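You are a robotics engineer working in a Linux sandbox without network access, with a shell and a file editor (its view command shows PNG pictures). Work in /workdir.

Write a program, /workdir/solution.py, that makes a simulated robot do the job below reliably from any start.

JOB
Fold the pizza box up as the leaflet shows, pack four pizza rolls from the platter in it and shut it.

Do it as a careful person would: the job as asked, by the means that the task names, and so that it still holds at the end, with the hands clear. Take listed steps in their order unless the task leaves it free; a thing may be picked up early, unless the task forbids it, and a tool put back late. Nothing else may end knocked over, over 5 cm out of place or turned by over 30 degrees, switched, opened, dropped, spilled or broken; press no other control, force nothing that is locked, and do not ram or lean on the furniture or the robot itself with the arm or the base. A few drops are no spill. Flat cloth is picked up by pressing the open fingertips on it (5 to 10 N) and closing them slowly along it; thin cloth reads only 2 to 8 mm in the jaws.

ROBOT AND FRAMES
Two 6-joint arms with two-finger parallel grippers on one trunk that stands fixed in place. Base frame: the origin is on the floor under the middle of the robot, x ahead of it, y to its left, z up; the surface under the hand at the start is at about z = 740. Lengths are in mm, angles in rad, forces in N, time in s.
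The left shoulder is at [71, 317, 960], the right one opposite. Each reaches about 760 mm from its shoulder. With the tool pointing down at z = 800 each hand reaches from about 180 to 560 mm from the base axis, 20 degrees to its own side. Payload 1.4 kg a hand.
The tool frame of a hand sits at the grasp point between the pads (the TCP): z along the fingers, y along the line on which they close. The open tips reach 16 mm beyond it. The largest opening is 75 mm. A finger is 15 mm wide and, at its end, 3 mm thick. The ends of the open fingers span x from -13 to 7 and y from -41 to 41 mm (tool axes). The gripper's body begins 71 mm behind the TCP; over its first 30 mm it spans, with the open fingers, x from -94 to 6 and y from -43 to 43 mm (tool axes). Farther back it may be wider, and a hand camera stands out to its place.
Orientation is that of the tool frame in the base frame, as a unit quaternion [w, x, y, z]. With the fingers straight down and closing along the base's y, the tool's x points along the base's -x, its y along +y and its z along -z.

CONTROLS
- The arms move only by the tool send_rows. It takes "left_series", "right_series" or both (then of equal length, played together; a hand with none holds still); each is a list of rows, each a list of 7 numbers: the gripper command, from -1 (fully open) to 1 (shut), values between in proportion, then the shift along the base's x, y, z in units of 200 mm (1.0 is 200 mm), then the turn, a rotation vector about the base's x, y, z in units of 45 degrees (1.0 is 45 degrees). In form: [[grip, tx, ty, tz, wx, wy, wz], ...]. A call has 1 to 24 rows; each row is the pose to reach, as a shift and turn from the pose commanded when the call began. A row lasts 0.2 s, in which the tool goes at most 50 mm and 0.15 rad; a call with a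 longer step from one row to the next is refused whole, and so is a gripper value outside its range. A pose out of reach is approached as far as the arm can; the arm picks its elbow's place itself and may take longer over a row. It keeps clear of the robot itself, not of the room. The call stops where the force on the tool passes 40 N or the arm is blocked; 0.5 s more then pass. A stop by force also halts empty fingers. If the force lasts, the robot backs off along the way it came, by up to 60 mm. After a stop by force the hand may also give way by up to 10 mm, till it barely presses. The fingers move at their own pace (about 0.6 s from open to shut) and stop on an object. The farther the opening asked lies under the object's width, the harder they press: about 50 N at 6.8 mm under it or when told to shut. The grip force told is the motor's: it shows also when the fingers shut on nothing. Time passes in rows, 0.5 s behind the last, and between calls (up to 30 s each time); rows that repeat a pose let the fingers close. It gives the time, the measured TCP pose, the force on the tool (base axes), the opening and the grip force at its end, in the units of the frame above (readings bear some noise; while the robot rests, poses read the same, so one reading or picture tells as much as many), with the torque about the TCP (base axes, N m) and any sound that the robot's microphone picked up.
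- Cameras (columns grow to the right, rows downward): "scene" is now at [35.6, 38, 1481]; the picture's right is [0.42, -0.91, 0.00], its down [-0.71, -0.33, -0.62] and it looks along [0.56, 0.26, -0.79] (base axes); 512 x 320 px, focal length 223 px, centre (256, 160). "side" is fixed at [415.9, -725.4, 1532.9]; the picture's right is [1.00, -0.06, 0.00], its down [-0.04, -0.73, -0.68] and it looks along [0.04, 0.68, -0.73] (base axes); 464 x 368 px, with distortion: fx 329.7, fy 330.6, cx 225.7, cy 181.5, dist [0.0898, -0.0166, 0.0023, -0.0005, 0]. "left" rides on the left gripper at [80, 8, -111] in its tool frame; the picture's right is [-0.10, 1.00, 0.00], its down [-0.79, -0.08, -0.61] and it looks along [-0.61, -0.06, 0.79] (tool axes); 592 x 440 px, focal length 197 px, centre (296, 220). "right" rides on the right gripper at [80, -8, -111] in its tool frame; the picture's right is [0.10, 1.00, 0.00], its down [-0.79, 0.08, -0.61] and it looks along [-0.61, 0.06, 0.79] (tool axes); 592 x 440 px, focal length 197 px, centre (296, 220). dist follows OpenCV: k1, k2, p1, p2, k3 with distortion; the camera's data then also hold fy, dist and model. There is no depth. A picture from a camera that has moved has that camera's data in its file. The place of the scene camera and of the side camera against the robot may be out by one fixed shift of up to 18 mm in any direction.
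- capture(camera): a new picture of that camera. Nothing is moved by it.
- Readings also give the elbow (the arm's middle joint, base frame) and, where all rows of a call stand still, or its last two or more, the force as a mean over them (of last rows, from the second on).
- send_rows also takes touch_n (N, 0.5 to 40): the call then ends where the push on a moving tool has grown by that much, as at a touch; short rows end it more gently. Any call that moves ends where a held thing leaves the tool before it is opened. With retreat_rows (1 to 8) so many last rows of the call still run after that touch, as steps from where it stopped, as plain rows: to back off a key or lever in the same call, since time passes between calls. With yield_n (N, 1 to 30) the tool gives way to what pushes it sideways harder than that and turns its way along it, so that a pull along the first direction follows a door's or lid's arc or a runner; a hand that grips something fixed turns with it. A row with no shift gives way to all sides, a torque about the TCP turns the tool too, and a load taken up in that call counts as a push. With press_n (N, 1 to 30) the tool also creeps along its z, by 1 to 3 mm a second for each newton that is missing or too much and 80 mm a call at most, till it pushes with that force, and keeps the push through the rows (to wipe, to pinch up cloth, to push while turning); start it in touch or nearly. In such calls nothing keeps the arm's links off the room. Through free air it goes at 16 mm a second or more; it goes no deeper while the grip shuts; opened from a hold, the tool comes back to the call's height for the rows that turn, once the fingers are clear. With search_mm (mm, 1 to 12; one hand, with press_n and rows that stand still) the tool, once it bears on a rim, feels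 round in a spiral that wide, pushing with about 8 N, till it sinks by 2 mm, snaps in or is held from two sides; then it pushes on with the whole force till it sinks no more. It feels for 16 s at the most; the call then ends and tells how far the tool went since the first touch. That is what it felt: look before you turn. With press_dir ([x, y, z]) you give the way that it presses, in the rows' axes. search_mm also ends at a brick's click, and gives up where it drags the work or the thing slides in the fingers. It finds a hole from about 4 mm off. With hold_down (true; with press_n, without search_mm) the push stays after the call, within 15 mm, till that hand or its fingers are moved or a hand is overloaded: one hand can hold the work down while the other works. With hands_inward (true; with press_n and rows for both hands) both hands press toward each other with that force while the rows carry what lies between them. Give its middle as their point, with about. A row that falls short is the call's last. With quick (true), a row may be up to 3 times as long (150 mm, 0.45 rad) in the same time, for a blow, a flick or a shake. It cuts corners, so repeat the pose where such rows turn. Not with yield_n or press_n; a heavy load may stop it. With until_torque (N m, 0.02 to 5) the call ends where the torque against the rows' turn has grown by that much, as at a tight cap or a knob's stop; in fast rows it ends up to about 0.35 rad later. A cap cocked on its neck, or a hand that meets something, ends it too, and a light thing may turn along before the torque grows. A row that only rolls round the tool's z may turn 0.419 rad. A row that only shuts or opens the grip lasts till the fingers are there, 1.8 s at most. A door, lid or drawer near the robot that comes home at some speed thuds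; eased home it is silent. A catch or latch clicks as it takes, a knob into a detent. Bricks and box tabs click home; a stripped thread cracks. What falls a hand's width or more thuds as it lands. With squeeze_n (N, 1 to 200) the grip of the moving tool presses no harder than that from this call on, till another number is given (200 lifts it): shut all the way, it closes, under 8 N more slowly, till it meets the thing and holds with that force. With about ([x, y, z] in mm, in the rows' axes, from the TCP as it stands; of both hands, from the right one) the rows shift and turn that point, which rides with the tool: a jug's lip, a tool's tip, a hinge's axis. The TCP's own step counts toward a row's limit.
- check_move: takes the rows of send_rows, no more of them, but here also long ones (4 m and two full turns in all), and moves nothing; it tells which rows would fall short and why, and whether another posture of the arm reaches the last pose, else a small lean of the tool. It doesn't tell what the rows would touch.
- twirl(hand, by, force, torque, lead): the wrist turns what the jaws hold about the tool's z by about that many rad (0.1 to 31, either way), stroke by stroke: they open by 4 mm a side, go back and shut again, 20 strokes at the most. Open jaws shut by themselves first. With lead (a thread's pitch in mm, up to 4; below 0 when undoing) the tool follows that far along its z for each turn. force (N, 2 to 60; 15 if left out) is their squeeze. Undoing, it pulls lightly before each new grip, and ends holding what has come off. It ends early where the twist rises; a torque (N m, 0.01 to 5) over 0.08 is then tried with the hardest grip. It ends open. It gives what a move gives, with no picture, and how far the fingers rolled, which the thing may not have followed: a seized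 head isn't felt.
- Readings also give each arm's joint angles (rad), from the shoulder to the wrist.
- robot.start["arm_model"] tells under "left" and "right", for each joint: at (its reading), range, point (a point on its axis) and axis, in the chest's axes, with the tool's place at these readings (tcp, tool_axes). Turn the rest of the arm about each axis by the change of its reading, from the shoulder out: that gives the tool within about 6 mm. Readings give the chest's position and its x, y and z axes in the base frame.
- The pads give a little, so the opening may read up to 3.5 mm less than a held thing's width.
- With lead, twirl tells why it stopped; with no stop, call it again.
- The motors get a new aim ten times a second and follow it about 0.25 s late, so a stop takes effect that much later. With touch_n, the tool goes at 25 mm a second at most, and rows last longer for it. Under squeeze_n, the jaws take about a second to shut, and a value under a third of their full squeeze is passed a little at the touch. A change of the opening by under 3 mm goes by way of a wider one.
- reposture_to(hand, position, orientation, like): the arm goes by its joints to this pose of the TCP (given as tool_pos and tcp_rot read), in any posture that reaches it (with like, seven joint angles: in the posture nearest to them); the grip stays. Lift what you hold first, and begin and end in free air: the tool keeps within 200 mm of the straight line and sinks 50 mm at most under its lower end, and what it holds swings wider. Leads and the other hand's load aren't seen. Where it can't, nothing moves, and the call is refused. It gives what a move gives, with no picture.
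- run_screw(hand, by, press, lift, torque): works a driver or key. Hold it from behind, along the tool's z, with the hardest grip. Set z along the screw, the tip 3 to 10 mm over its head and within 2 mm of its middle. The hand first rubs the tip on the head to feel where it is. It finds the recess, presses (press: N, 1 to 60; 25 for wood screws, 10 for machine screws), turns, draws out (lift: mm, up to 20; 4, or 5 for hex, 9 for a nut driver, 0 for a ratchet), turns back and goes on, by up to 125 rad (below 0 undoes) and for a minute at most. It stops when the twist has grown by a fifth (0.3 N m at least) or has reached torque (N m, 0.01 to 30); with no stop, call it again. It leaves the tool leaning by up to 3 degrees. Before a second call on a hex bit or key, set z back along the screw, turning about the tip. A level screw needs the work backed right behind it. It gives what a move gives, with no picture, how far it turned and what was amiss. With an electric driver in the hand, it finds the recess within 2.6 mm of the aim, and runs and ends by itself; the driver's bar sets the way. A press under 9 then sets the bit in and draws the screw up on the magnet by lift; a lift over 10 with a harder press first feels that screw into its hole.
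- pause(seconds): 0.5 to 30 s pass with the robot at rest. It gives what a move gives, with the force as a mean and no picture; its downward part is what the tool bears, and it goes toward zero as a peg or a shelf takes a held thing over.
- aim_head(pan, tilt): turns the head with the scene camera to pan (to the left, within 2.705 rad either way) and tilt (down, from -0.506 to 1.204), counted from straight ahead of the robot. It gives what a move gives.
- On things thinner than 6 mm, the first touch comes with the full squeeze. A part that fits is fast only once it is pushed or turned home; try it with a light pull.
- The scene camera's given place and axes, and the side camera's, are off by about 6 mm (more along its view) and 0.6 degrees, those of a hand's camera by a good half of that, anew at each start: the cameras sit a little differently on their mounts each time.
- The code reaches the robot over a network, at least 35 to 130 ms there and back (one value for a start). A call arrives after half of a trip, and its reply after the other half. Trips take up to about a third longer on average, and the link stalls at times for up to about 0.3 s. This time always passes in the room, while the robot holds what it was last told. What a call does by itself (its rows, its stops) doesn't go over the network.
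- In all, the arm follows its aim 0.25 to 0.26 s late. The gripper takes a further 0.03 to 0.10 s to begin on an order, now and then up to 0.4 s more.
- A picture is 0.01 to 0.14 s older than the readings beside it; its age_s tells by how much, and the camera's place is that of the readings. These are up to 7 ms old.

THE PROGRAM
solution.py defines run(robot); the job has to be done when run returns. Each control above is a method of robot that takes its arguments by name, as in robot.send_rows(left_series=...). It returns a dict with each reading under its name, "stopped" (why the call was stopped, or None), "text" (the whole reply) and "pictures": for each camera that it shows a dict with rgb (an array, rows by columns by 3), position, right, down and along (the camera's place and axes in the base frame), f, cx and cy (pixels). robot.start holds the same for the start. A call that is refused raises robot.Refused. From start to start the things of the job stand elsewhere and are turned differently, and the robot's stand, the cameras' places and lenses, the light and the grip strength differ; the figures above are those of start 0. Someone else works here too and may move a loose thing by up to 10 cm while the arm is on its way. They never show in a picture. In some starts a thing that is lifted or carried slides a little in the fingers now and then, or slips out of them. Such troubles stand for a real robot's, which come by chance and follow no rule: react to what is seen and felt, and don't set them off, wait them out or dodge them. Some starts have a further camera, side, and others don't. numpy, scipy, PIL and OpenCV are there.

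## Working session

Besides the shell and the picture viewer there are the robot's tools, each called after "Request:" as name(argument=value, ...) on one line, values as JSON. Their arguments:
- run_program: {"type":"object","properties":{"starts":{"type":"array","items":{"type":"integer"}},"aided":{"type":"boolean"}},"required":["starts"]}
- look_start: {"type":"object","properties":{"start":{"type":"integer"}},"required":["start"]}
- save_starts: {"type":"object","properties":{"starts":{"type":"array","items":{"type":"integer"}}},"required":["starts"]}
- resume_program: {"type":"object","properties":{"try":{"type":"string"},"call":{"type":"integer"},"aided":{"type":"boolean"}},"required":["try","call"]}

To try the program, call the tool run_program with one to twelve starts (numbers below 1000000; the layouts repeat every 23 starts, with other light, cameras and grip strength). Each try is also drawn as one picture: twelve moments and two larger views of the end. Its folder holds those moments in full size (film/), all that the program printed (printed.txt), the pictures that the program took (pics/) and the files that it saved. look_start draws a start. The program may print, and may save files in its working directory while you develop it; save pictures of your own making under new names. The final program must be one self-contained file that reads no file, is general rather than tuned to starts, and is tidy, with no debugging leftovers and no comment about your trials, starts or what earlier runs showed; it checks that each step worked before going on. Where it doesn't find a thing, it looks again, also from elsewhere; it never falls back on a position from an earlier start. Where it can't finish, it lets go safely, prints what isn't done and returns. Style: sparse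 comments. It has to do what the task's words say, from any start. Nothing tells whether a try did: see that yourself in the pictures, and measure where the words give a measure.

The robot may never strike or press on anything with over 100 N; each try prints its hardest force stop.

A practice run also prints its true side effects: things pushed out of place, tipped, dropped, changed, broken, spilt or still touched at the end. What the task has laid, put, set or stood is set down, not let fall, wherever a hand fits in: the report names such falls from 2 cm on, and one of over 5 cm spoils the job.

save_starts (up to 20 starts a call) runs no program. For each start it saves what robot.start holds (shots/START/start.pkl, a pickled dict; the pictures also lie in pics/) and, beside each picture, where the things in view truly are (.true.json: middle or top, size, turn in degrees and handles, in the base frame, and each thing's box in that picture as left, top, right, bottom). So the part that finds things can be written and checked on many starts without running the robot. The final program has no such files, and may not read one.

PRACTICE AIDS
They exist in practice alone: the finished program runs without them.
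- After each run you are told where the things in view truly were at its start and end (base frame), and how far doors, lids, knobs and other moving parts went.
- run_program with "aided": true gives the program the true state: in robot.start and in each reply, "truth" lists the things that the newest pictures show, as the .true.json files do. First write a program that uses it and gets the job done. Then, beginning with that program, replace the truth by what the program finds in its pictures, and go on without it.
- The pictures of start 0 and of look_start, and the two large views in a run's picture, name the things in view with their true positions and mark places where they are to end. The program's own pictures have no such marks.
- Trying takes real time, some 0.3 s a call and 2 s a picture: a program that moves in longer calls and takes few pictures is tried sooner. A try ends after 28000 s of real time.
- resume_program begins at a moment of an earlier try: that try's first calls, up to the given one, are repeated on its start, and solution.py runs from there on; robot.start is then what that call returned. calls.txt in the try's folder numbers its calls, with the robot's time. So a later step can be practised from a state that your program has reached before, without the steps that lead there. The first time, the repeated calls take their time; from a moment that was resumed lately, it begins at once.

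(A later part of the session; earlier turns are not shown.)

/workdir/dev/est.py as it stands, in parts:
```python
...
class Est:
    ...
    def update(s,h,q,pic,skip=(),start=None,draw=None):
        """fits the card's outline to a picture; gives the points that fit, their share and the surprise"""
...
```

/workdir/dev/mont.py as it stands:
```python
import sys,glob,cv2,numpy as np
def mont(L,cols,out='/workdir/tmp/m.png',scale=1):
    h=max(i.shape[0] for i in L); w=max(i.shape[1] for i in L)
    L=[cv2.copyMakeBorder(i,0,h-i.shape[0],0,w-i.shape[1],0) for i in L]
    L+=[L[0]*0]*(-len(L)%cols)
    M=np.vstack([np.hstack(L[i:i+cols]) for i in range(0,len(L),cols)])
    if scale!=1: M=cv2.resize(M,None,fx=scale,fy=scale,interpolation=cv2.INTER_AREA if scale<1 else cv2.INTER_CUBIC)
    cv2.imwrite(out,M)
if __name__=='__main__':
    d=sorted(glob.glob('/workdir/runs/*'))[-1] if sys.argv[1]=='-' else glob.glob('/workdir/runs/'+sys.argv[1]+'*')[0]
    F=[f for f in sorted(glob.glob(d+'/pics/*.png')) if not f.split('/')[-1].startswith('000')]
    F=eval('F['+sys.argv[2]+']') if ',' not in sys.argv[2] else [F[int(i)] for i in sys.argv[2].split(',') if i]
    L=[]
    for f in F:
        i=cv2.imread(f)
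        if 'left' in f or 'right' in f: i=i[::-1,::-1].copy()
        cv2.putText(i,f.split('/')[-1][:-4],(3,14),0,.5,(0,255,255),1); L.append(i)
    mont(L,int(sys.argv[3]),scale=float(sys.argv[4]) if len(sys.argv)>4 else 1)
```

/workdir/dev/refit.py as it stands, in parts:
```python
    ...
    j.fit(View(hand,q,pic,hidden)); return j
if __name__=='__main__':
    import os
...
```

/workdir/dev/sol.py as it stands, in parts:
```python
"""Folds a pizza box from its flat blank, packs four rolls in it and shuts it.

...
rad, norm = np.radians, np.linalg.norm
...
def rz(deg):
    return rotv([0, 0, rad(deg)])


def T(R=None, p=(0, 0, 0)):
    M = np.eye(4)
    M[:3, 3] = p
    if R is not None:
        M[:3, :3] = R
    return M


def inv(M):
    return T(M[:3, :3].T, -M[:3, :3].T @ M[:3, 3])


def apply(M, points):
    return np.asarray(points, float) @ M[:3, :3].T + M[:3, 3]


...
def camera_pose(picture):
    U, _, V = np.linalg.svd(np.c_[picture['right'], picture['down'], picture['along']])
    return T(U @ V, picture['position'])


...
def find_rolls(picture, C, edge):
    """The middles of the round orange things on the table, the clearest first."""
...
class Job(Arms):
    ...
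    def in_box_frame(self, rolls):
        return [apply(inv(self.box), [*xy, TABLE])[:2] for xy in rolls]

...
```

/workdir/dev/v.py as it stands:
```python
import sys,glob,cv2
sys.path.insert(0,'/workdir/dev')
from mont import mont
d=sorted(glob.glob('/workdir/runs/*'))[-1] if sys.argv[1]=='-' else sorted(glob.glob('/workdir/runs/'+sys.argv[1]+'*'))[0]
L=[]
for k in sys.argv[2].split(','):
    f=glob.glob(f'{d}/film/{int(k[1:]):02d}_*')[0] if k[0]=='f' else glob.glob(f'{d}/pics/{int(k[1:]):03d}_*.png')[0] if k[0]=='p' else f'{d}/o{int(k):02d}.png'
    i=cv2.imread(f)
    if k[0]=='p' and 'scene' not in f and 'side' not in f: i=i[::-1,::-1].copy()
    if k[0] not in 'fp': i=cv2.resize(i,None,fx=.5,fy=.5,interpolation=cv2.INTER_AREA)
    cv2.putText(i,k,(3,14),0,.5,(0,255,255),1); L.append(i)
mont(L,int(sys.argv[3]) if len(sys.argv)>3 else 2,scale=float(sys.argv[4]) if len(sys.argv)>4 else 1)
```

```bash
cd /workdir && grep -n "pick\|carry\|MARK\|While\|  at " runs/077_start87/out.txt | cut -c1-220 | tail -50; echo; awk '$1>=425 && $1<=600' runs/077_start87/trace.txt | grep -v "travel\|park" | cut -c1-130 | head -130
```

```text
1:MARK find 0 t0 box[503 -91 741],-14,0 
2:MARK sides 16 t32 box[503 -91 741],-14,0 
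13:MARK ears 125 t236 box[ 386 -192  741],0,0 fS=84 nS=81
19:MARK front 206 t366 box[ 384 -192  742],-1,0 fBE=86 fFE=85 fS=84 nBE=86 nFE=86 nS=81
24:MARK lid_edges 269 t433 box[ 390 -196  741],-2,0 FW=90 IW=99 fBE=86 fFE=90 fS=89 nBE=86 nFE=90 nS=90 WT=80
38:MARK back_wall 399 t663 box[ 414 -197  742],1,0 FW=90 IW=99 fBE=85 fFE=90 fW=85 fS=89 FL=54 nBE=86 nFE=90 nW=94 nS=89 WT=80
41:MARK pack 425 t704 box[383 -95 741],1,0 BW=27 FW=90 IW=99 fBE=87 fFE=90 fW=85 fS=89 FL=54 nBE=87 nFE=90 nW=94 nS=89 WT=80
42: 437 t723 pick [ 301.7 -197.3] | box[383 -95 741],1,0 FW=90 IW=99 fFE=90 fS=89 FL=54 nFE=90 nW=94 WT=80
43: 445 t732 carry  | box[384 -96 741],1,0 BW=27 FW=90 IW=99 fBE=87 fFE=90 fS=89 nBE=87 nFE=90 nS=89 WT=80
44: 459 t753 pick [ 352.3 -123.4] | box[384 -96 741],1,0 FW=90 IW=99 fFE=90 fS=89 FL=54 nFE=90 nW=94 WT=80
45: 467 t763 carry  | box[384 -96 741],1,0 BW=27 FW=90 IW=99 fBE=87 fFE=90 fS=89 nBE=87 nFE=90 nS=89 WT=80
46: 483 t784 pick [ 373.8 -250.9] | box[384 -96 741],1,0 FW=90 IW=99 fFE=90 fS=89 FL=54 nW=94 WT=80
47: 491 t794 carry  | box[384 -96 741],1,0 BW=27 FW=90 IW=99 fBE=87 fFE=90 fS=89 nBE=87 nFE=90 nS=89 WT=80
48: 505 t817 pick [-25.9 -23.6] | box[384 -96 741],1,0 BW=27 FW=90 IW=99 fBE=87 fFE=90 fS=89 nBE=87 nFE=90 nS=89 WT=80
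49: 512 t824 carry  | box[384 -96 741],1,0 BW=27 FW=90 IW=99 fBE=87 fFE=90 fS=89 nBE=87 nFE=90 nS=89 WT=80
50: 525 t844 pick [-29.6  38.4] | box[384 -96 741],1,0 BW=27 FW=90 IW=99 fBE=87 fFE=90 fS=89 nBE=87 nFE=90 nS=89 WT=80
51: 526 t844 carry  | box[384 -96 741],1,0 BW=27 FW=90 IW=99 fBE=87 fFE=90 fS=89 nBE=87 nFE=90 nS=89 WT=80
52: 537 t862 pick [-27.6  38.4] | box[384 -96 741],1,0 BW=27 FW=90 IW=99 fBE=87 fFE=90 fS=89 nBE=87 nFE=90 nS=89 WT=80
53: 538 t863 carry  | box[384 -96 741],1,0 BW=27 FW=90 IW=99 fBE=87 fFE=90 fS=89 nBE=87 nFE=90 nS=89 WT=80
54: 550 t882 pick [-29.6  40.4] | box[384 -96 741],1,0 BW=27 FW=90 IW=99 fBE=87 fFE=90 fS=89 nBE=87 nFE=90 nS=89 WT=80
55: 551 t883 carry  | box[384 -96 741],1,0 BW=27 FW=90 IW=99 fBE=87 fFE=90 fS=89 nBE=87 nFE=90 nS=89 WT=80
56: 562 t900 pick [-29.6  40.4] | box[384 -96 741],1,0 BW=27 FW=90 IW=99 fBE=87 fFE=90 fS=89 nBE=87 nFE=90 nS=89 WT=80
57: 563 t902 carry  | box[384 -96 741],1,0 BW=27 FW=90 IW=99 fBE=87 fFE=90 fS=89 nBE=87 nFE=90 nS=89 WT=80
58: 575 t920 pick [-27.6  38.4] | box[384 -96 741],1,0 BW=27 FW=90 IW=99 fBE=87 fFE=90 fS=89 nBE=87 nFE=90 nS=89 WT=80
59: 576 t921 carry  | box[384 -96 741],1,0 BW=27 FW=90 IW=99 fBE=87 fFE=90 fS=89 nBE=87 nFE=90 nS=89 WT=80
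60: 588 t939 pick [-27.6  40.4] | box[384 -96 741],1,0 BW=27 FW=90 IW=99 fBE=87 fFE=90 fS=89 nBE=87 nFE=90 nS=89 WT=80
61: 589 t940 carry  | box[384 -96 741],1,0 BW=27 FW=90 IW=99 fBE=87 fFE=90 fS=89 nBE=87 nFE=90 nS=89 WT=80
62:While trying to pack the rolls: the rolls do not get into the box.
63:   at 589 pack:1840<attempt:1954
64: 611 t978 pick [ 422.6 -205.5] | box[384 -96 741],1,0 FW=90 IW=99 fFE=90 fW=85 FL=54 nFE=90 nW=94 WT=80
65:  look 67 l carry:1816<pack [4, 17, 20, 20, -3, 14, -2, 7, -4, 21, 0] n54 s0.46 hand[-3.9 -3.2 -0.9] box[ 18.3 -94.7  24.1] FL:61/54 LOST
66:While trying to pack the rolls: the box is no longer where it was.
67:   at 621 carry:1821<pack:1839<attempt:1954
68: 642 t1027 pick [ 423.6 -188.6] | box[384 -96 741],1,0 FW=90 IW=99 fFE=90 fW=85 FL=54 nFE=90 nW=94 WT=80
69:   > 643 1030.0 carry:1815<pack l ['stopped in row 11 (left hand): the held thing left the tool; the commanded pose is now the measured one']
70: 646 t1033 carry  | box[384 -96 741],1,0 FW=90 IW=99 fBE=87 fFE=90 fS=89 FL=54 nBE=87 nFE=90 nS=89 WT=80
71: 658 t1050 pick [271.   -7.5] | box[384 -96 741],1,0 FW=90 IW=99 fFE=90 fS=89 FL=54 nFE=90 nW=94 nS=89 WT=80
72: 667 t1060 carry  | box[384 -96 741],1,0 BW=27 FW=90 IW=99 fBE=87 fFE=90 fS=89 nBE=87 nFE=90 nS=89 WT=80
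73:MARK shut 670 t1065 box[384 -96 741],1,0 BW=27 FW=90 IW=99 fBE=87 fFE=90 fW=85 fS=89 FL=54 nBE=87 nFE=90 nW=94 nS=89 WT=80
74:   at 671 choose:993<approach:1001<swing_lid:1879<shut:1927
75:While trying to shut the lid: the place is out of reach.
76:   at 673 choose:993<approach:1001<swing_lid:1879<shut:1927<attempt:1954

425 capture {'camera': 'right'} look:1098<back_wall 
427 aim_head {'pan': 0, 'tilt': 1.0} overview:1166<pack 
428 capture {'camera': 'scene'} overview:1167<pack 
430 capture {'camera': 'left'} pick:1788<carry<pack 
431 t716.2 exact:890<pick<carry l2 [ 304.  -195.    32.3] g71.5/0 F[1. 4. 2.] box[383 -95 741],1,0 FW=90 IW=99 fFE=90 fS=89 FL=54 
432 t717.0 exact:890<pick<carry l1 [ 302.2 -200.4   37.9] g71.5/0 F[ 0.  3. -0.] box[383 -95 741],1,0 FW=90 IW=99 fFE=90 fS=89 FL=
433 capture {'camera': 'left'} pick:1793<carry<pack 
434 t718.1 pick:1797<carry<pack l2 [ 301.7 -202.3   11.9] g71.5/0 F[0. 2. 1.] box[383 -95 741],1,0 FW=90 IW=99 fFE=90 fS=89 FL=54 
435 t720.2 pick:1799<carry<pack l1 [ 300.4 -200.8    9.9] g46.9/5 F[1. 3. 1.] box[383 -95 741],1,0 FW=90 IW=99 fFE=90 fS=89 FL=54 
436 t721.6 pick:1800<carry<pack l4 [ 301.7 -201.     9.5] g46.2/2 F[-0. -1.  0.] box[383 -95 741],1,0 FW=90 IW=99 fFE=90 fS=89 FL=
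437 t722.8 pick:1801<carry<pack l3 [ 302.3 -198.6   36.7] g46.2/2 F[-2. -5. -2.] box[383 -95 741],1,0 FW=90 IW=99 fFE=90 fS=89 FL=
438 t724.8 carry:1815<pack l7 [157.2 -36.4  34.1] g46.2/3 F[-1. -2. -1.] box[383 -95 741],1,0 FW=90 IW=99 fBE=87 fFE=90 fS=89 nBE=
439 capture {'camera': 'left'} carry:1816<pack 
440 t727.2 carry:1824<pack l8 [-34.2 -34.4  66.4] g46.2/2 F[ 9.  6. -0.] box[383 -95 741],1,0 BW=27 FW=90 IW=99 fBE=87 fFE=90 fS=8
441 t728.0 exact:890<set_down<carry l1 [-34.5 -35.3  26.7] g46.2/2 F[7. 5. 1.] box[383 -95 741],1,0 BW=27 FW=90 IW=99 fBE=87 fFE=9
442 t728.8 exact:890<set_down<carry l1 [-37.8 -37.8  32. ] g46.2/2 F[3. 2. 0.] box[383 -95 741],1,0 BW=27 FW=90 IW=99 fBE=87 fFE=9
443 t729.9 set_down:1808<carry<pack l3 [-38.2 -38.8   8.6] g46.2/2 F[ 0. -1.  0.] box[383 -95 741],1,0 BW=27 FW=90 IW=99 fBE=87 fF
444 t731.3 set_down:1809<carry<pack l3 [-37.1 -38.9   7. ] g60.3/0 F[ 1.  2. -0.] box[384 -96 741],1,0 BW=27 FW=90 IW=99 fBE=87 fF
445 t732.3 set_down:1810<carry<pack l2 [-38.3 -40.8  79.6] g60.3/0 F[ 3.  3. -0.] box[384 -96 741],1,0 BW=27 FW=90 IW=99 fBE=87 fF
449 aim_head {'pan': 0, 'tilt': 1.0} overview:1166<pack 
450 capture {'camera': 'scene'} overview:1167<pack 
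452 capture {'camera': 'left'} pick:1788<carry<pack 
453 t746.1 exact:890<pick<carry l2 [ 350.9 -121.9   44.9] g72.2/0 F[2. 6. 2.] box[384 -96 741],1,0 FW=90 IW=99 fFE=90 fS=89 FL=54 
454 t746.9 exact:890<pick<carry l1 [ 351.4 -123.6   39.2] g72.2/0 F[1. 6. 1.] box[384 -96 741],1,0 FW=90 IW=99 fFE=90 fS=89 FL=54 
455 capture {'camera': 'left'} pick:1793<carry<pack 
456 t748.0 pick:1797<carry<pack l2 [ 351.1 -126.4   11.7] g72.2/0 F[ 2. -1.  2.] box[384 -96 741],1,0 FW=90 IW=99 fFE=90 fS=89 FL=
457 t750.1 pick:1799<carry<pack l1 [ 352.  -125.3   10.5] g47.3/4 F[-0. -3. -0.] box[384 -96 741],1,0 FW=90 IW=99 fFE=90 fS=89 FL=
458 t751.5 pick:1800<carry<pack l4 [ 352.1 -125.2   10.4] g43.6/4 F[-1. -0. -0.] box[384 -96 741],1,0 FW=90 IW=99 fFE=90 fS=89 FL=
459 t752.7 pick:1801<carry<pack l3 [ 353.  -124.3   37.3] g43.6/4 F[-0. -0. -1.] box[384 -96 741],1,0 FW=90 IW=99 fFE=90 fS=89 FL=
460 t755.0 carry:1815<pack l9 [152.6  37.2  46.4] g43.6/4 F[5. 5. 1.] box[384 -96 741],1,0 FW=90 IW=99 fBE=87 fFE=90 fS=89 FL=54 n
461 capture {'camera': 'left'} carry:1816<pack 
462 t757.9 carry:1824<pack l9 [-39.1  34.3  78.6] g43.6/4 F[ 3.  2. -0.] box[384 -96 741],1,0 BW=27 FW=90 IW=99 fBE=87 fFE=90 fS=8
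463 t758.6 exact:890<set_down<carry l1 [-38.8  37.3  38.7] g43.6/4 F[ 0. -1.  3.] box[384 -96 741],1,0 BW=27 FW=90 IW=99 fBE=87 fF
464 t759.4 exact:890<set_down<carry l1 [-36.   36.   33.7] g43.6/4 F[8. 5. 1.] box[384 -96 741],1,0 BW=27 FW=90 IW=99 fBE=87 fFE=9
465 t760.6 set_down:1808<carry<pack l3 [-37.3  36.1  10.2] g43.6/4 F[-5. -1. -0.] box[384 -96 741],1,0 BW=27 FW=90 IW=99 fBE=87 fF
466 t762.0 set_down:1809<carry<pack l3 [-36.2  36.4   7.9] g60.5/0 F[ 3.  0. -0.] box[384 -96 741],1,0 BW=27 FW=90 IW=99 fBE=87 fF
467 t763.0 set_down:1810<carry<pack l2 [-35.7  36.9  78.4] g60.5/0 F[ 1.  0. -2.] box[384 -96 741],1,0 BW=27 FW=90 IW=99 fBE=87 fF
471 aim_head {'pan': 0, 'tilt': 1.0} overview:1166<pack 
472 capture {'camera': 'scene'} overview:1167<pack 
474 capture {'camera': 'left'} pick:1788<carry<pack 
475 t776.3 exact:890<pick<carry l2 [ 374.7 -251.1   45.1] g72.6/0 F[1. 4. 0.] box[384 -96 741],1,0 FW=90 IW=99 fFE=90 fS=89 FL=54 
476 t777.1 exact:890<pick<carry l1 [ 374.5 -254.    42.2] g72.6/0 F[0. 2. 1.] box[384 -96 741],1,0 FW=90 IW=99 fFE=90 fS=89 FL=54 
477 t777.8 exact:890<pick<carry l1 [ 373.9 -253.6   40.7] g72.6/0 F[-1. -9. -0.] box[384 -96 741],1,0 FW=90 IW=99 fFE=90 fS=89 FL=
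478 t778.6 exact:890<pick<carry l1 [ 373.5 -254.    39.7] g72.6/0 F[ 0. -0.  1.] box[384 -96 741],1,0 FW=90 IW=99 fFE=90 fS=89 FL=
479 capture {'camera': 'left'} pick:1793<carry<pack 
480 t779.7 pick:1797<carry<pack l2 [ 373.1 -252.8    9.4] g72.6/0 F[1. 3. 1.] box[384 -96 741],1,0 FW=90 IW=99 fFE=90 fS=89 FL=54 
481 t781.9 pick:1799<carry<pack l1 [ 372.2 -252.7    9. ] g47.5/5 F[1. 8. 1.] box[384 -96 741],1,0 FW=90 IW=99 fFE=90 fS=89 FL=54 
482 t783.2 pick:1800<carry<pack l4 [ 373.2 -253.3    8.9] g42.9/4 F[ 0. -1.  0.] box[384 -96 741],1,0 FW=90 IW=99 fFE=90 fS=89 FL=
483 t784.4 pick:1801<carry<pack l3 [ 374.1 -249.4   31.6] g42.9/5 F[-1.  4. -1.] box[384 -96 741],1,0 FW=90 IW=99 fFE=90 fS=89 FL=
484 t787.0 carry:1815<pack l10 [152.2 -38.   44.6] g42.9/5 F[-1. -2. -1.] box[384 -96 741],1,0 FW=90 IW=99 fBE=87 fFE=90 fS=89 nBE
485 capture {'camera': 'left'} carry:1816<pack 
486 t789.3 carry:1824<pack l7 [ 36.8 -35.7  75.6] g42.9/5 F[8. 7. 0.] box[384 -96 741],1,0 BW=27 FW=90 IW=99 fBE=87 fFE=90 fS=89 n
487 t790.1 exact:890<set_down<carry l1 [ 35.9 -35.7  38.5] g42.9/5 F[-1. -1.  3.] box[384 -96 741],1,0 BW=27 FW=90 IW=99 fBE=87 fF
488 t790.9 exact:890<set_down<carry l1 [ 36.2 -37.8  33.9] g42.9/5 F[2. 1. 0.] box[384 -96 741],1,0 BW=27 FW=90 IW=99 fBE=87 fFE=9
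489 t792.0 set_down:1808<carry<pack l3 [ 35.2 -39.4  10.1] g42.9/4 F[-1. -0.  0.] box[384 -96 741],1,0 BW=27 FW=90 IW=99 fBE=87 fF
490 t793.4 set_down:1809<carry<pack l3 [ 35.3 -39.6  10.1] g59.8/0 F[-1.  1.  0.] box[384 -96 741],1,0 BW=27 FW=90 IW=99 fBE=87 fF
491 t794.4 set_down:1810<carry<pack l2 [ 36.4 -38.3  81.9] g59.8/0 F[ 1.  0. -2.] box[384 -96 741],1,0 BW=27 FW=90 IW=99 fBE=87 fF
494 aim_head {'pan': 0, 'tilt': 1.0} overview:1166<pack 
495 capture {'camera': 'scene'} overview:1167<pack 
498 capture {'camera': 'left'} pick:1788<carry<pack 
499 t809.5 exact:890<pick<carry l2 [-27.6 -20.6  44.3] g71.9/0 F[8. 6. 1.] box[384 -96 741],1,0 BW=27 FW=90 IW=99 fBE=87 fFE=90 fS
500 t810.3 exact:890<pick<carry l1 [-27.1 -25.   40.2] g71.9/0 F[ 3.  2. -0.] box[384 -96 741],1,0 BW=27 FW=90 IW=99 fBE=87 fFE=90
501 capture {'camera': 'left'} pick:1793<carry<pack 
502 t811.4 pick:1797<carry<pack l2 [-29.4 -27.1  13.9] g71.9/0 F[-3. -1.  0.] box[384 -96 741],1,0 BW=27 FW=90 IW=99 fBE=87 fFE=90
503 t813.5 pick:1799<carry<pack l1 [-27.  -24.9   9.8] g47.1/5 F[6. 4. 1.] box[384 -96 741],1,0 BW=27 FW=90 IW=99 fBE=87 fFE=90 fS
504 t815.4 pick:1800<carry<pack l4 [-28.1 -23.9  10.2] g40.3/16 F[6. 5. 1.] box[384 -96 741],1,0 BW=27 FW=90 IW=99 fBE=87 fFE=90 f
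505 t816.6 pick:1801<carry<pack l3 [-26.5 -25.4  36.6] g40.5/6 F[ 2.  2. -2.] box[384 -96 741],1,0 BW=27 FW=90 IW=99 fBE=87 fFE=90
506 t818.4 carry:1824<pack l5 [-36.8 -36.5  74.3] g40.5/6 F[-10.  -8.  -2.] box[384 -96 741],1,0 BW=27 FW=90 IW=99 fBE=87 fFE=90 f
507 t819.1 exact:890<set_down<carry l1 [-38.3 -37.2  38. ] g40.5/6 F[5. 3. 1.] box[384 -96 741],1,0 BW=27 FW=90 IW=99 fBE=87 fFE=9
508 t819.9 exact:890<set_down<carry l1 [-37.7 -39.5  36.2] g40.5/6 F[-1. -1.  3.] box[384 -96 741],1,0 BW=27 FW=90 IW=99 fBE=87 fF
509 t820.7 exact:890<set_down<carry l1 [-37.9 -38.4  32.1] g40.5/6 F[-0. -0. -0.] box[384 -96 741],1,0 BW=27 FW=90 IW=99 fBE=87 fF
510 t822.0 set_down:1808<carry<pack l3 [-37.8 -37.3  10.2] g40.5/6 F[9. 6. 2.] box[384 -96 741],1,0 BW=27 FW=90 IW=99 fBE=87 fFE=9
511 t823.3 set_down:1809<carry<pack l3 [-38.3 -37.6   9.4] g59.4/0 F[ 1. -0.  1.] box[384 -96 741],1,0 BW=27 FW=90 IW=99 fBE=87 fF
512 t824.3 set_down:1810<carry<pack l2 [-36.4 -35.5  76.1] g59.4/0 F[10.  6. -1.] box[384 -96 741],1,0 BW=27 FW=90 IW=99 fBE=87 fF
516 aim_head {'pan': 0, 'tilt': 1.0} overview:1166<pack 
517 capture {'camera': 'scene'} overview:1167<pack 
520 capture {'camera': 'left'} pick:1788<carry<pack 
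521 t841.1 exact:890<pick<carry l2 [-28.8  39.8  44.5] g71.5/0 F[5. 2. 0.] box[384 -96 741],1,0 BW=27 FW=90 IW=99 fBE=87 fFE=90 fS
522 t841.9 exact:890<pick<carry l1 [-30.8  36.8  40.3] g71.5/0 F[3. 1. 0.] box[384 -96 741],1,0 BW=27 FW=90 IW=99 fBE=87 fFE=90 fS
523 t842.7 exact:890<pick<carry l1 [-31.3  35.5  40. ] g71.5/0 F[-0.  0.  1.] box[384 -96 741],1,0 BW=27 FW=90 IW=99 fBE=87 fFE=90
524 t843.5 exact:890<pick<carry l1 [-28.4  36.3  35.9] g71.5/0 F[-1. -1.  0.] box[384 -96 741],1,0 BW=27 FW=90 IW=99 fBE=87 fFE=90
525 capture {'camera': 'left'} pick:1793<carry<pack 
526 t844.5 carry:1827<pack l2 [-27.8  38.9  77. ] g71.5/0 F[ 3.  1. -2.] box[384 -96 741],1,0 BW=27 FW=90 IW=99 fBE=87 fFE=90 fS=8
529 aim_head {'pan': 0, 'tilt': 1.0} overview:1166<pack 
530 capture {'camera': 'scene'} overview:1167<pack 
533 capture {'camera': 'left'} pick:1788<carry<pack 
534 t860.6 exact:890<pick<carry l2 [-28.2  37.9  46.1] g71.5/0 F[9. 4. 0.] box[384 -96 741],1,0 BW=27 FW=90 IW=99 fBE=87 fFE=90 fS
535 t861.4 exact:890<pick<carry l1 [-29.8  37.2  42.1] g71.5/0 F[7. 2. 2.] box[384 -96 741],1,0 BW=27 FW=90 IW=99 fBE=87 fFE=90 fS
536 t862.1 exact:890<pick<carry l1 [-28.   36.   38.9] g71.5/0 F[-1. -0.  0.] box[384 -96 741],1,0 BW=27 FW=90 IW=99 fBE=87 fFE=90
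537 capture {'camera': 'left'} pick:1793<carry<pack 
538 t863.2 carry:1827<pack l2 [-29.5  38.4  81.9] g71.5/0 F[ 9.  4. -2.] box[384 -96 741],1,0 BW=27 FW=90 IW=99 fBE=87 fFE=90 fS=8
541 aim_head {'pan': 0, 'tilt': 1.0} overview:1166<pack 
542 capture {'camera': 'scene'} overview:1167<pack 
545 capture {'camera': 'left'} pick:1788<carry<pack 
546 t879.5 exact:890<pick<carry l2 [-29.6  41.2  45.1] g71.5/0 F[10.  5.  0.] box[384 -96 741],1,0 BW=27 FW=90 IW=99 fBE=87 fFE=90
547 t880.4 exact:890<pick<carry l1 [-30.2  37.6  41.4] g71.5/0 F[-6. -2.  0.] box[384 -96 741],1,0 BW=27 FW=90 IW=99 fBE=87 fFE=90
548 t881.1 exact:890<pick<carry l1 [-30.9  37.8  40.3] g71.5/0 F[0. 0. 1.] box[384 -96 741],1,0 BW=27 FW=90 IW=99 fBE=87 fFE=90 fS
549 t881.9 exact:890<pick<carry l1 [-28.4  38.8  36.9] g71.5/0 F[-4. -2. -0.] box[384 -96 741],1,0 BW=27 FW=90 IW=99 fBE=87 fFE=90
550 capture {'camera': 'left'} pick:1793<carry<pack 
551 t883.0 carry:1827<pack l2 [-26.8  41.5  79. ] g71.5/0 F[ 1.  1. -2.] box[384 -96 741],1,0 BW=27 FW=90 IW=99 fBE=87 fFE=90 fS=8
554 aim_head {'pan': 0, 'tilt': 1.0} overview:1166<pack 
555 capture {'camera': 'scene'} overview:1167<pack 
558 capture {'camera': 'left'} pick:1788<carry<pack 
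559 t899.0 exact:890<pick<carry l2 [-29.2  42.5  45.5] g71.5/0 F[8. 5. 1.] box[384 -96 741],1,0 BW=27 FW=90 IW=99 fBE=87 fFE=90 fS
560 t899.7 exact:890<pick<carry l1 [-29.4  38.2  41.1] g71.5/0 F[0. 1. 2.] box[384 -96 741],1,0 BW=27 FW=90 IW=99 fBE=87 fFE=90 fS
561 t900.5 exact:890<pick<carry l1 [-30.1  38.7  39.3] g71.5/0 F[-3. -0.  1.] box[384 -96 741],1,0 BW=27 FW=90 IW=99 fBE=87 fFE=90
562 capture {'camera': 'left'} pick:1793<carry<pack 
563 t901.6 carry:1827<pack l2 [-28.9  41.7  81.7] g71.5/0 F[ 1.  0. -1.] box[384 -96 741],1,0 BW=27 FW=90 IW=99 fBE=87 fFE=90 fS=8
566 aim_head {'pan': 0, 'tilt': 1.0} overview:1166<pack 
567 capture {'camera': 'scene'} overview:1167<pack 
570 capture {'camera': 'left'} pick:1788<carry<pack 
571 t917.7 exact:890<pick<carry l2 [-28.   38.4  46.3] g71.5/0 F[2. 0. 1.] box[384 -96 741],1,0 BW=27 FW=90 IW=99 fBE=87 fFE=90 fS
572 t918.5 exact:890<pick<carry l1 [-29.2  36.4  41.9] g71.5/0 F[-8. -3. -1.] box[384 -96 741],1,0 BW=27 FW=90 IW=99 fBE=87 fFE=90
573 t919.2 exact:890<pick<carry l1 [-29.3  35.7  39.9] g71.5/0 F[0. 1. 1.] box[384 -96 741],1,0 BW=27 FW=90 IW=99 fBE=87 fFE=90 fS
574 t920.0 exact:890<pick<carry l1 [-26.8  37.2  36. ] g71.5/0 F[-3. -1.  0.] box[384 -96 741],1,0 BW=27 FW=90 IW=99 fBE=87 fFE=90
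575 capture {'camera': 'left'} pick:1793<carry<pack 
576 t921.0 carry:1827<pack l2 [-25.5  39.7  78.1] g71.5/0 F[ 3.  1. -1.] box[384 -96 741],1,0 BW=27 FW=90 IW=99 fBE=87 fFE=90 fS=8
579 aim_head {'pan': 0, 'tilt': 1.0} overview:1166<pack 
580 capture {'camera': 'scene'} overview:1167<pack 
583 capture {'camera': 'left'} pick:1788<carry<pack 
584 t936.9 exact:890<pick<carry l2 [-26.8  42.3  45.2] g71.5/0 F[6. 3. 1.] box[384 -96 741],1,0 BW=27 FW=90 IW=99 fBE=87 fFE=90 fS
585 t937.6 exact:890<pick<carry l1 [-29.2  40.1  40.6] g71.5/0 F[8. 4. 1.] box[384 -96 741],1,0 BW=27 FW=90 IW=99 fBE=87 fFE=90 fS
586 t938.4 exact:890<pick<carry l1 [-29.1  36.   39.5] g71.5/0 F[-2. -1.  2.] box[384 -96 741],1,0 BW=27 FW=90 IW=99 fBE=87 fFE=90
587 t939.2 exact:890<pick<carry l1 [-25.6  38.3  34.8] g71.5/0 F[-2. -1.  1.] box[384 -96 741],1,0 BW=27 FW=90 IW=99 fBE=87 fFE=90
588 capture {'camera': 'left'} pick:1793<carry<pack 
589 t940.2 carry:1827<pack l2 [-25.1  40.9  75.4] g71.5/0 F[ 2.  1. -1.] box[384 -96 741],1,0 BW=27 FW=90 IW=99 fBE=87 fFE=90 fS=8
590 t941.2 release:1944 l2 [-24.3  41.9  77. ] g71.5/0 F[-1. -2.  0.] box[384 -96 741],1,0 BW=27 FW=90 IW=99 fBE=87 fFE=90 fS=89 n
593 aim_head {'pan': 0, 'tilt': 1.0} overview:1166<find 
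594 capture {'camera': 'scene'} overview:1167<find 
596 capture {'camera': 'right'} look_around:1110<find 
```

```bash
cd /workdir && ls runs/077_start87/pics | tail -50 | tr '\n' ' '; cat tmp/pc.py; grep -n "def find_rolls" -A42 src/b_vision.py; grep -n "def print_on_top" -A22 src/b_vision.py
```

```text
604_left.json 604_left.png 608_left.json 608_left.png 613_scene.json 613_scene.png 616_left.json 616_left.png 621_left.json 621_left.png 626_scene.json 626_scene.png 629_left.json 629_left.png 634_left.json 634_left.png 640_scene.json 640_scene.png 642_right.json 642_right.png 645_scene.json 645_scene.png 648_left.json 648_left.png 653_left.json 653_left.png 659_left.json 659_left.png 672_scene.json 672_scene.png 674_right.json 674_right.png 677_scene.json 677_scene.png 679_left.json 679_left.png 684_left.json 684_left.png 691_left.json 691_left.png 695_scene.json 695_scene.png 697_left.json 697_left.png 700_left.json 700_left.png 706_left.json 706_left.png 716_scene.json 716_scene.png import sys,glob; sys.path.insert(0,'dev')
from sol import *
import pickle
np.set_printoptions(precision=0,suppress=True,linewidth=200)
def load(run):
    f=open(f'runs/{run}/log.pkl','rb'); L=[]
    while 1:
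        try: L.append(pickle.load(f))
        except EOFError: return L
for run in ('075_start65','075_start46','075_start59','075_start64'):
    L=load(run)
    d,_,th=pickle.load(open(f'runs/{run}/ck_pack.pkl','rb'))
    class R: start=d['last']
    j=Job(R); j.__dict__.update(d); j.last=[r for a,k,r in L if a=='send_rows'][-1]
    sc=[r['pictures']['scene'] for a,k,r in L if a=='capture' and k['camera']=='scene'][-1]
    rolls=find_rolls(sc,T(None,[*j.head_error,0])@camera_pose(sc),j.est.edge)
    places=j.in_box_frame(rolls); print(run,j.est.x[:3],np.array(rolls).tolist(),np.array(places))
    for k,p in enumerate(list(places)+list(SPOTS)):
        j.rolls=rolls[:k]+rolls[k+1:]
        print(p,[round(max(j.rate(LEFT,[grasp(p,z,yaw,tilt) for z in (13,78)],72 if k<len(places) else 58,['base'],True) for yaw in range(-180,180,15)),2) for tilt in (0,12,24,34,42)])
66:def find_rolls(picture, C, edge):
67-    """The middles of the round orange things on the table, the clearest first."""
68-    xs, ys = np.arange(edge - 40, 800, 2.), np.arange(-500, 620, 2.)
69-    mask = np.float32(from_above(picture, C, orange(picture['rgb']), xs, ys, TABLE + 14))
70-    y, x = np.mgrid[-17:18, -17:18] * 2.
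71-    disc, ring = np.hypot(x, y) <= 25, abs(np.hypot(x, y) - 32) <= 2
72-    match = cv2.filter2D(mask, -1, disc / disc.sum() - .5 * ring / ring.sum())
73-    match, found = cv2.GaussianBlur(match, (0, 0), 2), []
74-    while match.max() > .45 and len(found) < 8:
75-        row, column = np.unravel_index(match.argmax(), match.shape)
76-        found.append(np.array([xs[column], ys[row]]))
77-        cv2.circle(match, (int(column), int(row)), 20, 0, -1)
78-    return found
79-
80-
81-def print_on_top(picture, C):
82-    """Whether the lid's red lettering lies over the middle of the box; C is in the box frame."""
83-    grid = np.arange(-60, 61, 2.)
84-    R, G = (np.float32(from_above(picture, C, picture['rgb'][..., k], grid, grid, 50))
85-            for k in (0, 1))
86-    redness = (R - G) / (R + G + 10)
87-    rows, _ = np.nonzero(redness - np.median(redness) > .1)
88-    return len(rows) > 150 and abs(grid[rows].mean()) < 16
89-
90-
91-def card_and_ring(angles):
92-    """Points on the card, and points on the table around it."""
93-    F, on, footprint = frames(angles), [], np.zeros((340, 640), np.uint8)
94-    grid = np.stack(np.meshgrid(np.arange(-396, 240, 16), np.arange(-168, 169, 16), [0]), -1)
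95-    grid = grid.reshape(-1, 3)
96-    for name, (normals, offsets) in zip(NAMES, HULLS):
97-        on.append(apply(F[name], grid[(grid[:, :2] @ normals.T - offsets).max(1) < -3]))
98-        outline = apply(F[name], [(*corner, 0) for corner in PANELS[name][3]])
99-        cv2.fillPoly(footprint, [np.int32(outline[:, :2] + [400, 170])], 1)
100-    away = cv2.distanceTransform(1 - footprint, cv2.DIST_L2, 3)[grid[:, 1] + 170, grid[:, 0] + 400]
101-    return np.vstack(on), grid[(away > 4) & (away < 36)]
102-
103-
104-def locate(picture, hidden, C, angles, around, reach, turn):
105-    """The likeliest places of the box by colour: rows of a score up to 1, x, y and yaw."""
106-    on, ring = card_and_ring(angles)
107-    P, layer = np.vstack([on, ring]), np.repeat([0, 1], [len(on), len(ring)])
108-    table, card = (mask & (hidden == 0) for mask in table_and_card(picture['rgb']))
81:def print_on_top(picture, C):
82-    """Whether the lid's red lettering lies over the middle of the box; C is in the box frame."""
83-    grid = np.arange(-60, 61, 2.)
84-    R, G = (np.float32(from_above(picture, C, picture['rgb'][..., k], grid, grid, 50))
85-            for k in (0, 1))
86-    redness = (R - G) / (R + G + 10)
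87-    rows, _ = np.nonzero(redness - np.median(redness) > .1)
88-    return len(rows) > 150 and abs(grid[rows].mean()) < 16
89-
90-
91-def card_and_ring(angles):
92-    """Points on the card, and points on the table around it."""
93-    F, on, footprint = frames(angles), [], np.zeros((340, 640), np.uint8)
94-    grid = np.stack(np.meshgrid(np.arange(-396, 240, 16), np.arange(-168, 169, 16), [0]), -1)
95-    grid = grid.reshape(-1, 3)
96-    for name, (normals, offsets) in zip(NAMES, HULLS):
97-        on.append(apply(F[name], grid[(grid[:, :2] @ normals.T - offsets).max(1) < -3]))
98-        outline = apply(F[name], [(*corner, 0) for corner in PANELS[name][3]])
99-        cv2.fillPoly(footprint, [np.int32(outline[:, :2] + [400, 170])], 1)
100-    away = cv2.distanceTransform(1 - footprint, cv2.DIST_L2, 3)[grid[:, 1] + 170, grid[:, 0] + 400]
101-    return np.vstack(on), grid[(away > 4) & (away < 36)]
102-
103-
```

```bash
cd /workdir && cat > tmp/pd.py <<'E'
import sys,glob; sys.path.insert(0,'dev')
from sol import *
import pickle
np.set_printoptions(precision=0,suppress=True,linewidth=200)
def load(run):
    f=open(f'runs/{run}/log.pkl','rb'); L=[]
    while 1:
        try: L.append(pickle.load(f))
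        except EOFError: return L
def job(run,ck):
    d,n,th=pickle.load(open(f'runs/{run}/ck_{ck}.pkl','rb'))
    class R: start=d['last']
    j=Job(R); j.__dict__.update(d); return j,n,th
if __name__=='__main__':
  for run in sorted(glob.glob('runs/077*')):
    run=run[5:]; L=load(run); j,n,th=job(run,'pack'); j2,n2,th2=job(run,'shut')
    print(run,'head',j.head_error,j2.head_error,'est',j.est.x[:3]*[1,1,57.3],j2.est.x[:3]*[1,1,57.3],'true',th['pizza box']['centre'])
    sc=[(k,r) for k,(a,kw,r) in enumerate(L) if a=='capture' and kw['camera']=='scene' and k>n][:5]
    for k,r in sc[3:4]:
        p=r['pictures']['scene']
        rolls=find_rolls(p,T(None,[*j.head_error,0])@camera_pose(p),j.est.edge)
        tr=[t for t in r['truth'] if 'roll' in t['name']]; b=[t for t in r['truth'] if t['name']=='pizza box'][0]
        B=T(rz(b['yaw']-90),b['centre'])
        print('   ',k,np.array([x for x in j.in_box_frame(rolls) if abs(x).max()<120]).tolist().__repr__().replace('.','_',0)[:0],np.round([x for x in j.in_box_frame(rolls) if abs(x).max()<120]).tolist(), 'true',np.round([apply(inv(B),t['centre'])[:2] for t in tr if norm(np.subtract(t['centre'],b['centre']))<130]).tolist())
E
python3 tmp/pd.py; python3 dev/v.py 077_start87 p530,p553 2 1.5
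```

```text
077_start69 head [-34.  -7.] [-34.  -7.] est [ 364. -110.   91.] [ 368. -120.   91.] true [384.0, -113.0, 741.0]
    510  [[-36.0, 39.0], [-35.0, -42.0]] true [[-33.0, -38.0], [-33.0, 42.0]]
077_start73 head [ 15. -18.] [ 15. -18.] est [ 365. -119.   90.] [ 366. -122.   90.] true [368.0, -122.0, 741.0]
    438  [[-36.0, 39.0], [-37.0, -37.0]] true [[-33.0, -36.0], [-33.0, 41.0]]
077_start75 head [-7. 18.] [-7. 18.] est [ 358. -110.   89.] [ 359. -111.   89.] true [358.0, -114.0, 741.0]
    476  [[-31.0, 32.0], [-30.0, -40.0], [40.0, -43.0]] true [[-35.0, -37.0], [-37.0, 36.0], [35.0, -39.0]]
077_start79 head [-12.  -9.] [-12.  -9.] est [420. -75.  91.] [427. -82.  91.] true [427.0, -77.0, 741.0]
    493  [[-36.0, -31.0], [26.0, -34.0], [-41.0, 45.0]] true [[-33.0, -34.0], [-36.0, 40.0], [29.0, -37.0]]
077_start81 head [-5. -5.] [-5. -5.] est [ 360. -114.   90.] [ 357. -116.   90.] true [360.0, -110.0, 741.0]
    548  [[-34.0, -33.0], [-32.0, 39.0], [44.0, -34.0]] true [[-37.0, -36.0], [-36.0, 38.0], [41.0, -36.0]]
077_start82 head [ 7. -4.] [ 7. -4.] est [383. -83.  89.] [384. -86.  89.] true [388.0, -94.0, 741.0]
    529  [[-34.0, -37.0], [40.0, -42.0], [-35.0, 33.0]] true [[-33.0, -33.0], [-35.0, 37.0], [42.0, -36.0]]
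077_start83 head [ -4. -23.] [ -4. -23.] est [ 361. -109.   91.] [ 361. -109.   90.] true [356.0, -104.0, 741.0]
    524  [[-43.0, 35.0], [-35.0, -43.0], [37.0, -40.0]] true [[-33.0, -38.0], [-38.0, 40.0], [40.0, -36.0]]
077_start86 head [ -2. -16.] [ -2. -16.] est [ 362. -123.   88.] [ 365. -125.   87.] true [377.0, -120.0, 741.0]
    503  [[-32.0, 41.0], [30.0, -34.0], [-36.0, -33.0]] true [[-36.0, -34.0], [-31.0, 40.0], [31.0, -34.0]]
077_start87 head [-12.   7.] [-12.   7.] est [378. -90.  91.] [375. -81.  91.] true [383.0, -95.0, 741.0]
    495  [[-28.0, -22.0], [31.0, -35.0], [-32.0, 46.0]] true [[-33.0, -24.0], [-35.0, 44.0], [27.0, -37.0]]
077_start89 head [-7.  9.] [-7.  9.] est [ 362. -122.   90.] [ 360. -117.   89.] true [355.0, -122.0, 741.0]
    465  [[-26.0, 43.0], [34.0, -28.0], [-34.0, -27.0]] true [[-39.0, -31.0], [-31.0, 37.0], [31.0, -35.0]]
077_start90 head [-40.   6.] [-40.   6.] est [ 365. -108.   86.] [ 365. -108.   87.] true [380.0, -110.0, 741.0]
    530  [[-36.0, 43.0], [36.0, -28.0], [-32.0, -33.0]] true [[-31.0, -35.0], [-35.0, 41.0], [38.0, -33.0]]
077_start91 head [-7. -6.] [-7. -6.] est [ 357. -112.   90.] [ 360. -121.   90.] true [375.0, -109.0, 741.0]
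    485  [[34.0, -37.0], [-34.0, 37.0], [-38.0, -37.0]] true [[-38.0, -33.0], [-32.0, 43.0], [37.0, -34.0]]Traceback (most recent call last):
  File "/workdir/dev/v.py", line 7, in <module>
    f=glob.glob(f'{d}/film/{int(k[1:]):02d}_*')[0] if k[0]=='f' else glob.glob(f'{d}/pics/{int(k[1:]):03d}_*.png')[0] if k[0]=='p' else f'{d}/o{int(k):02d}.png'
                                                                     ~~~~~~~~~~~~~~~~~~~~~~~~~~~~~~~~~~~~~~~~~~~~~^^^
IndexError: list index out of range
```

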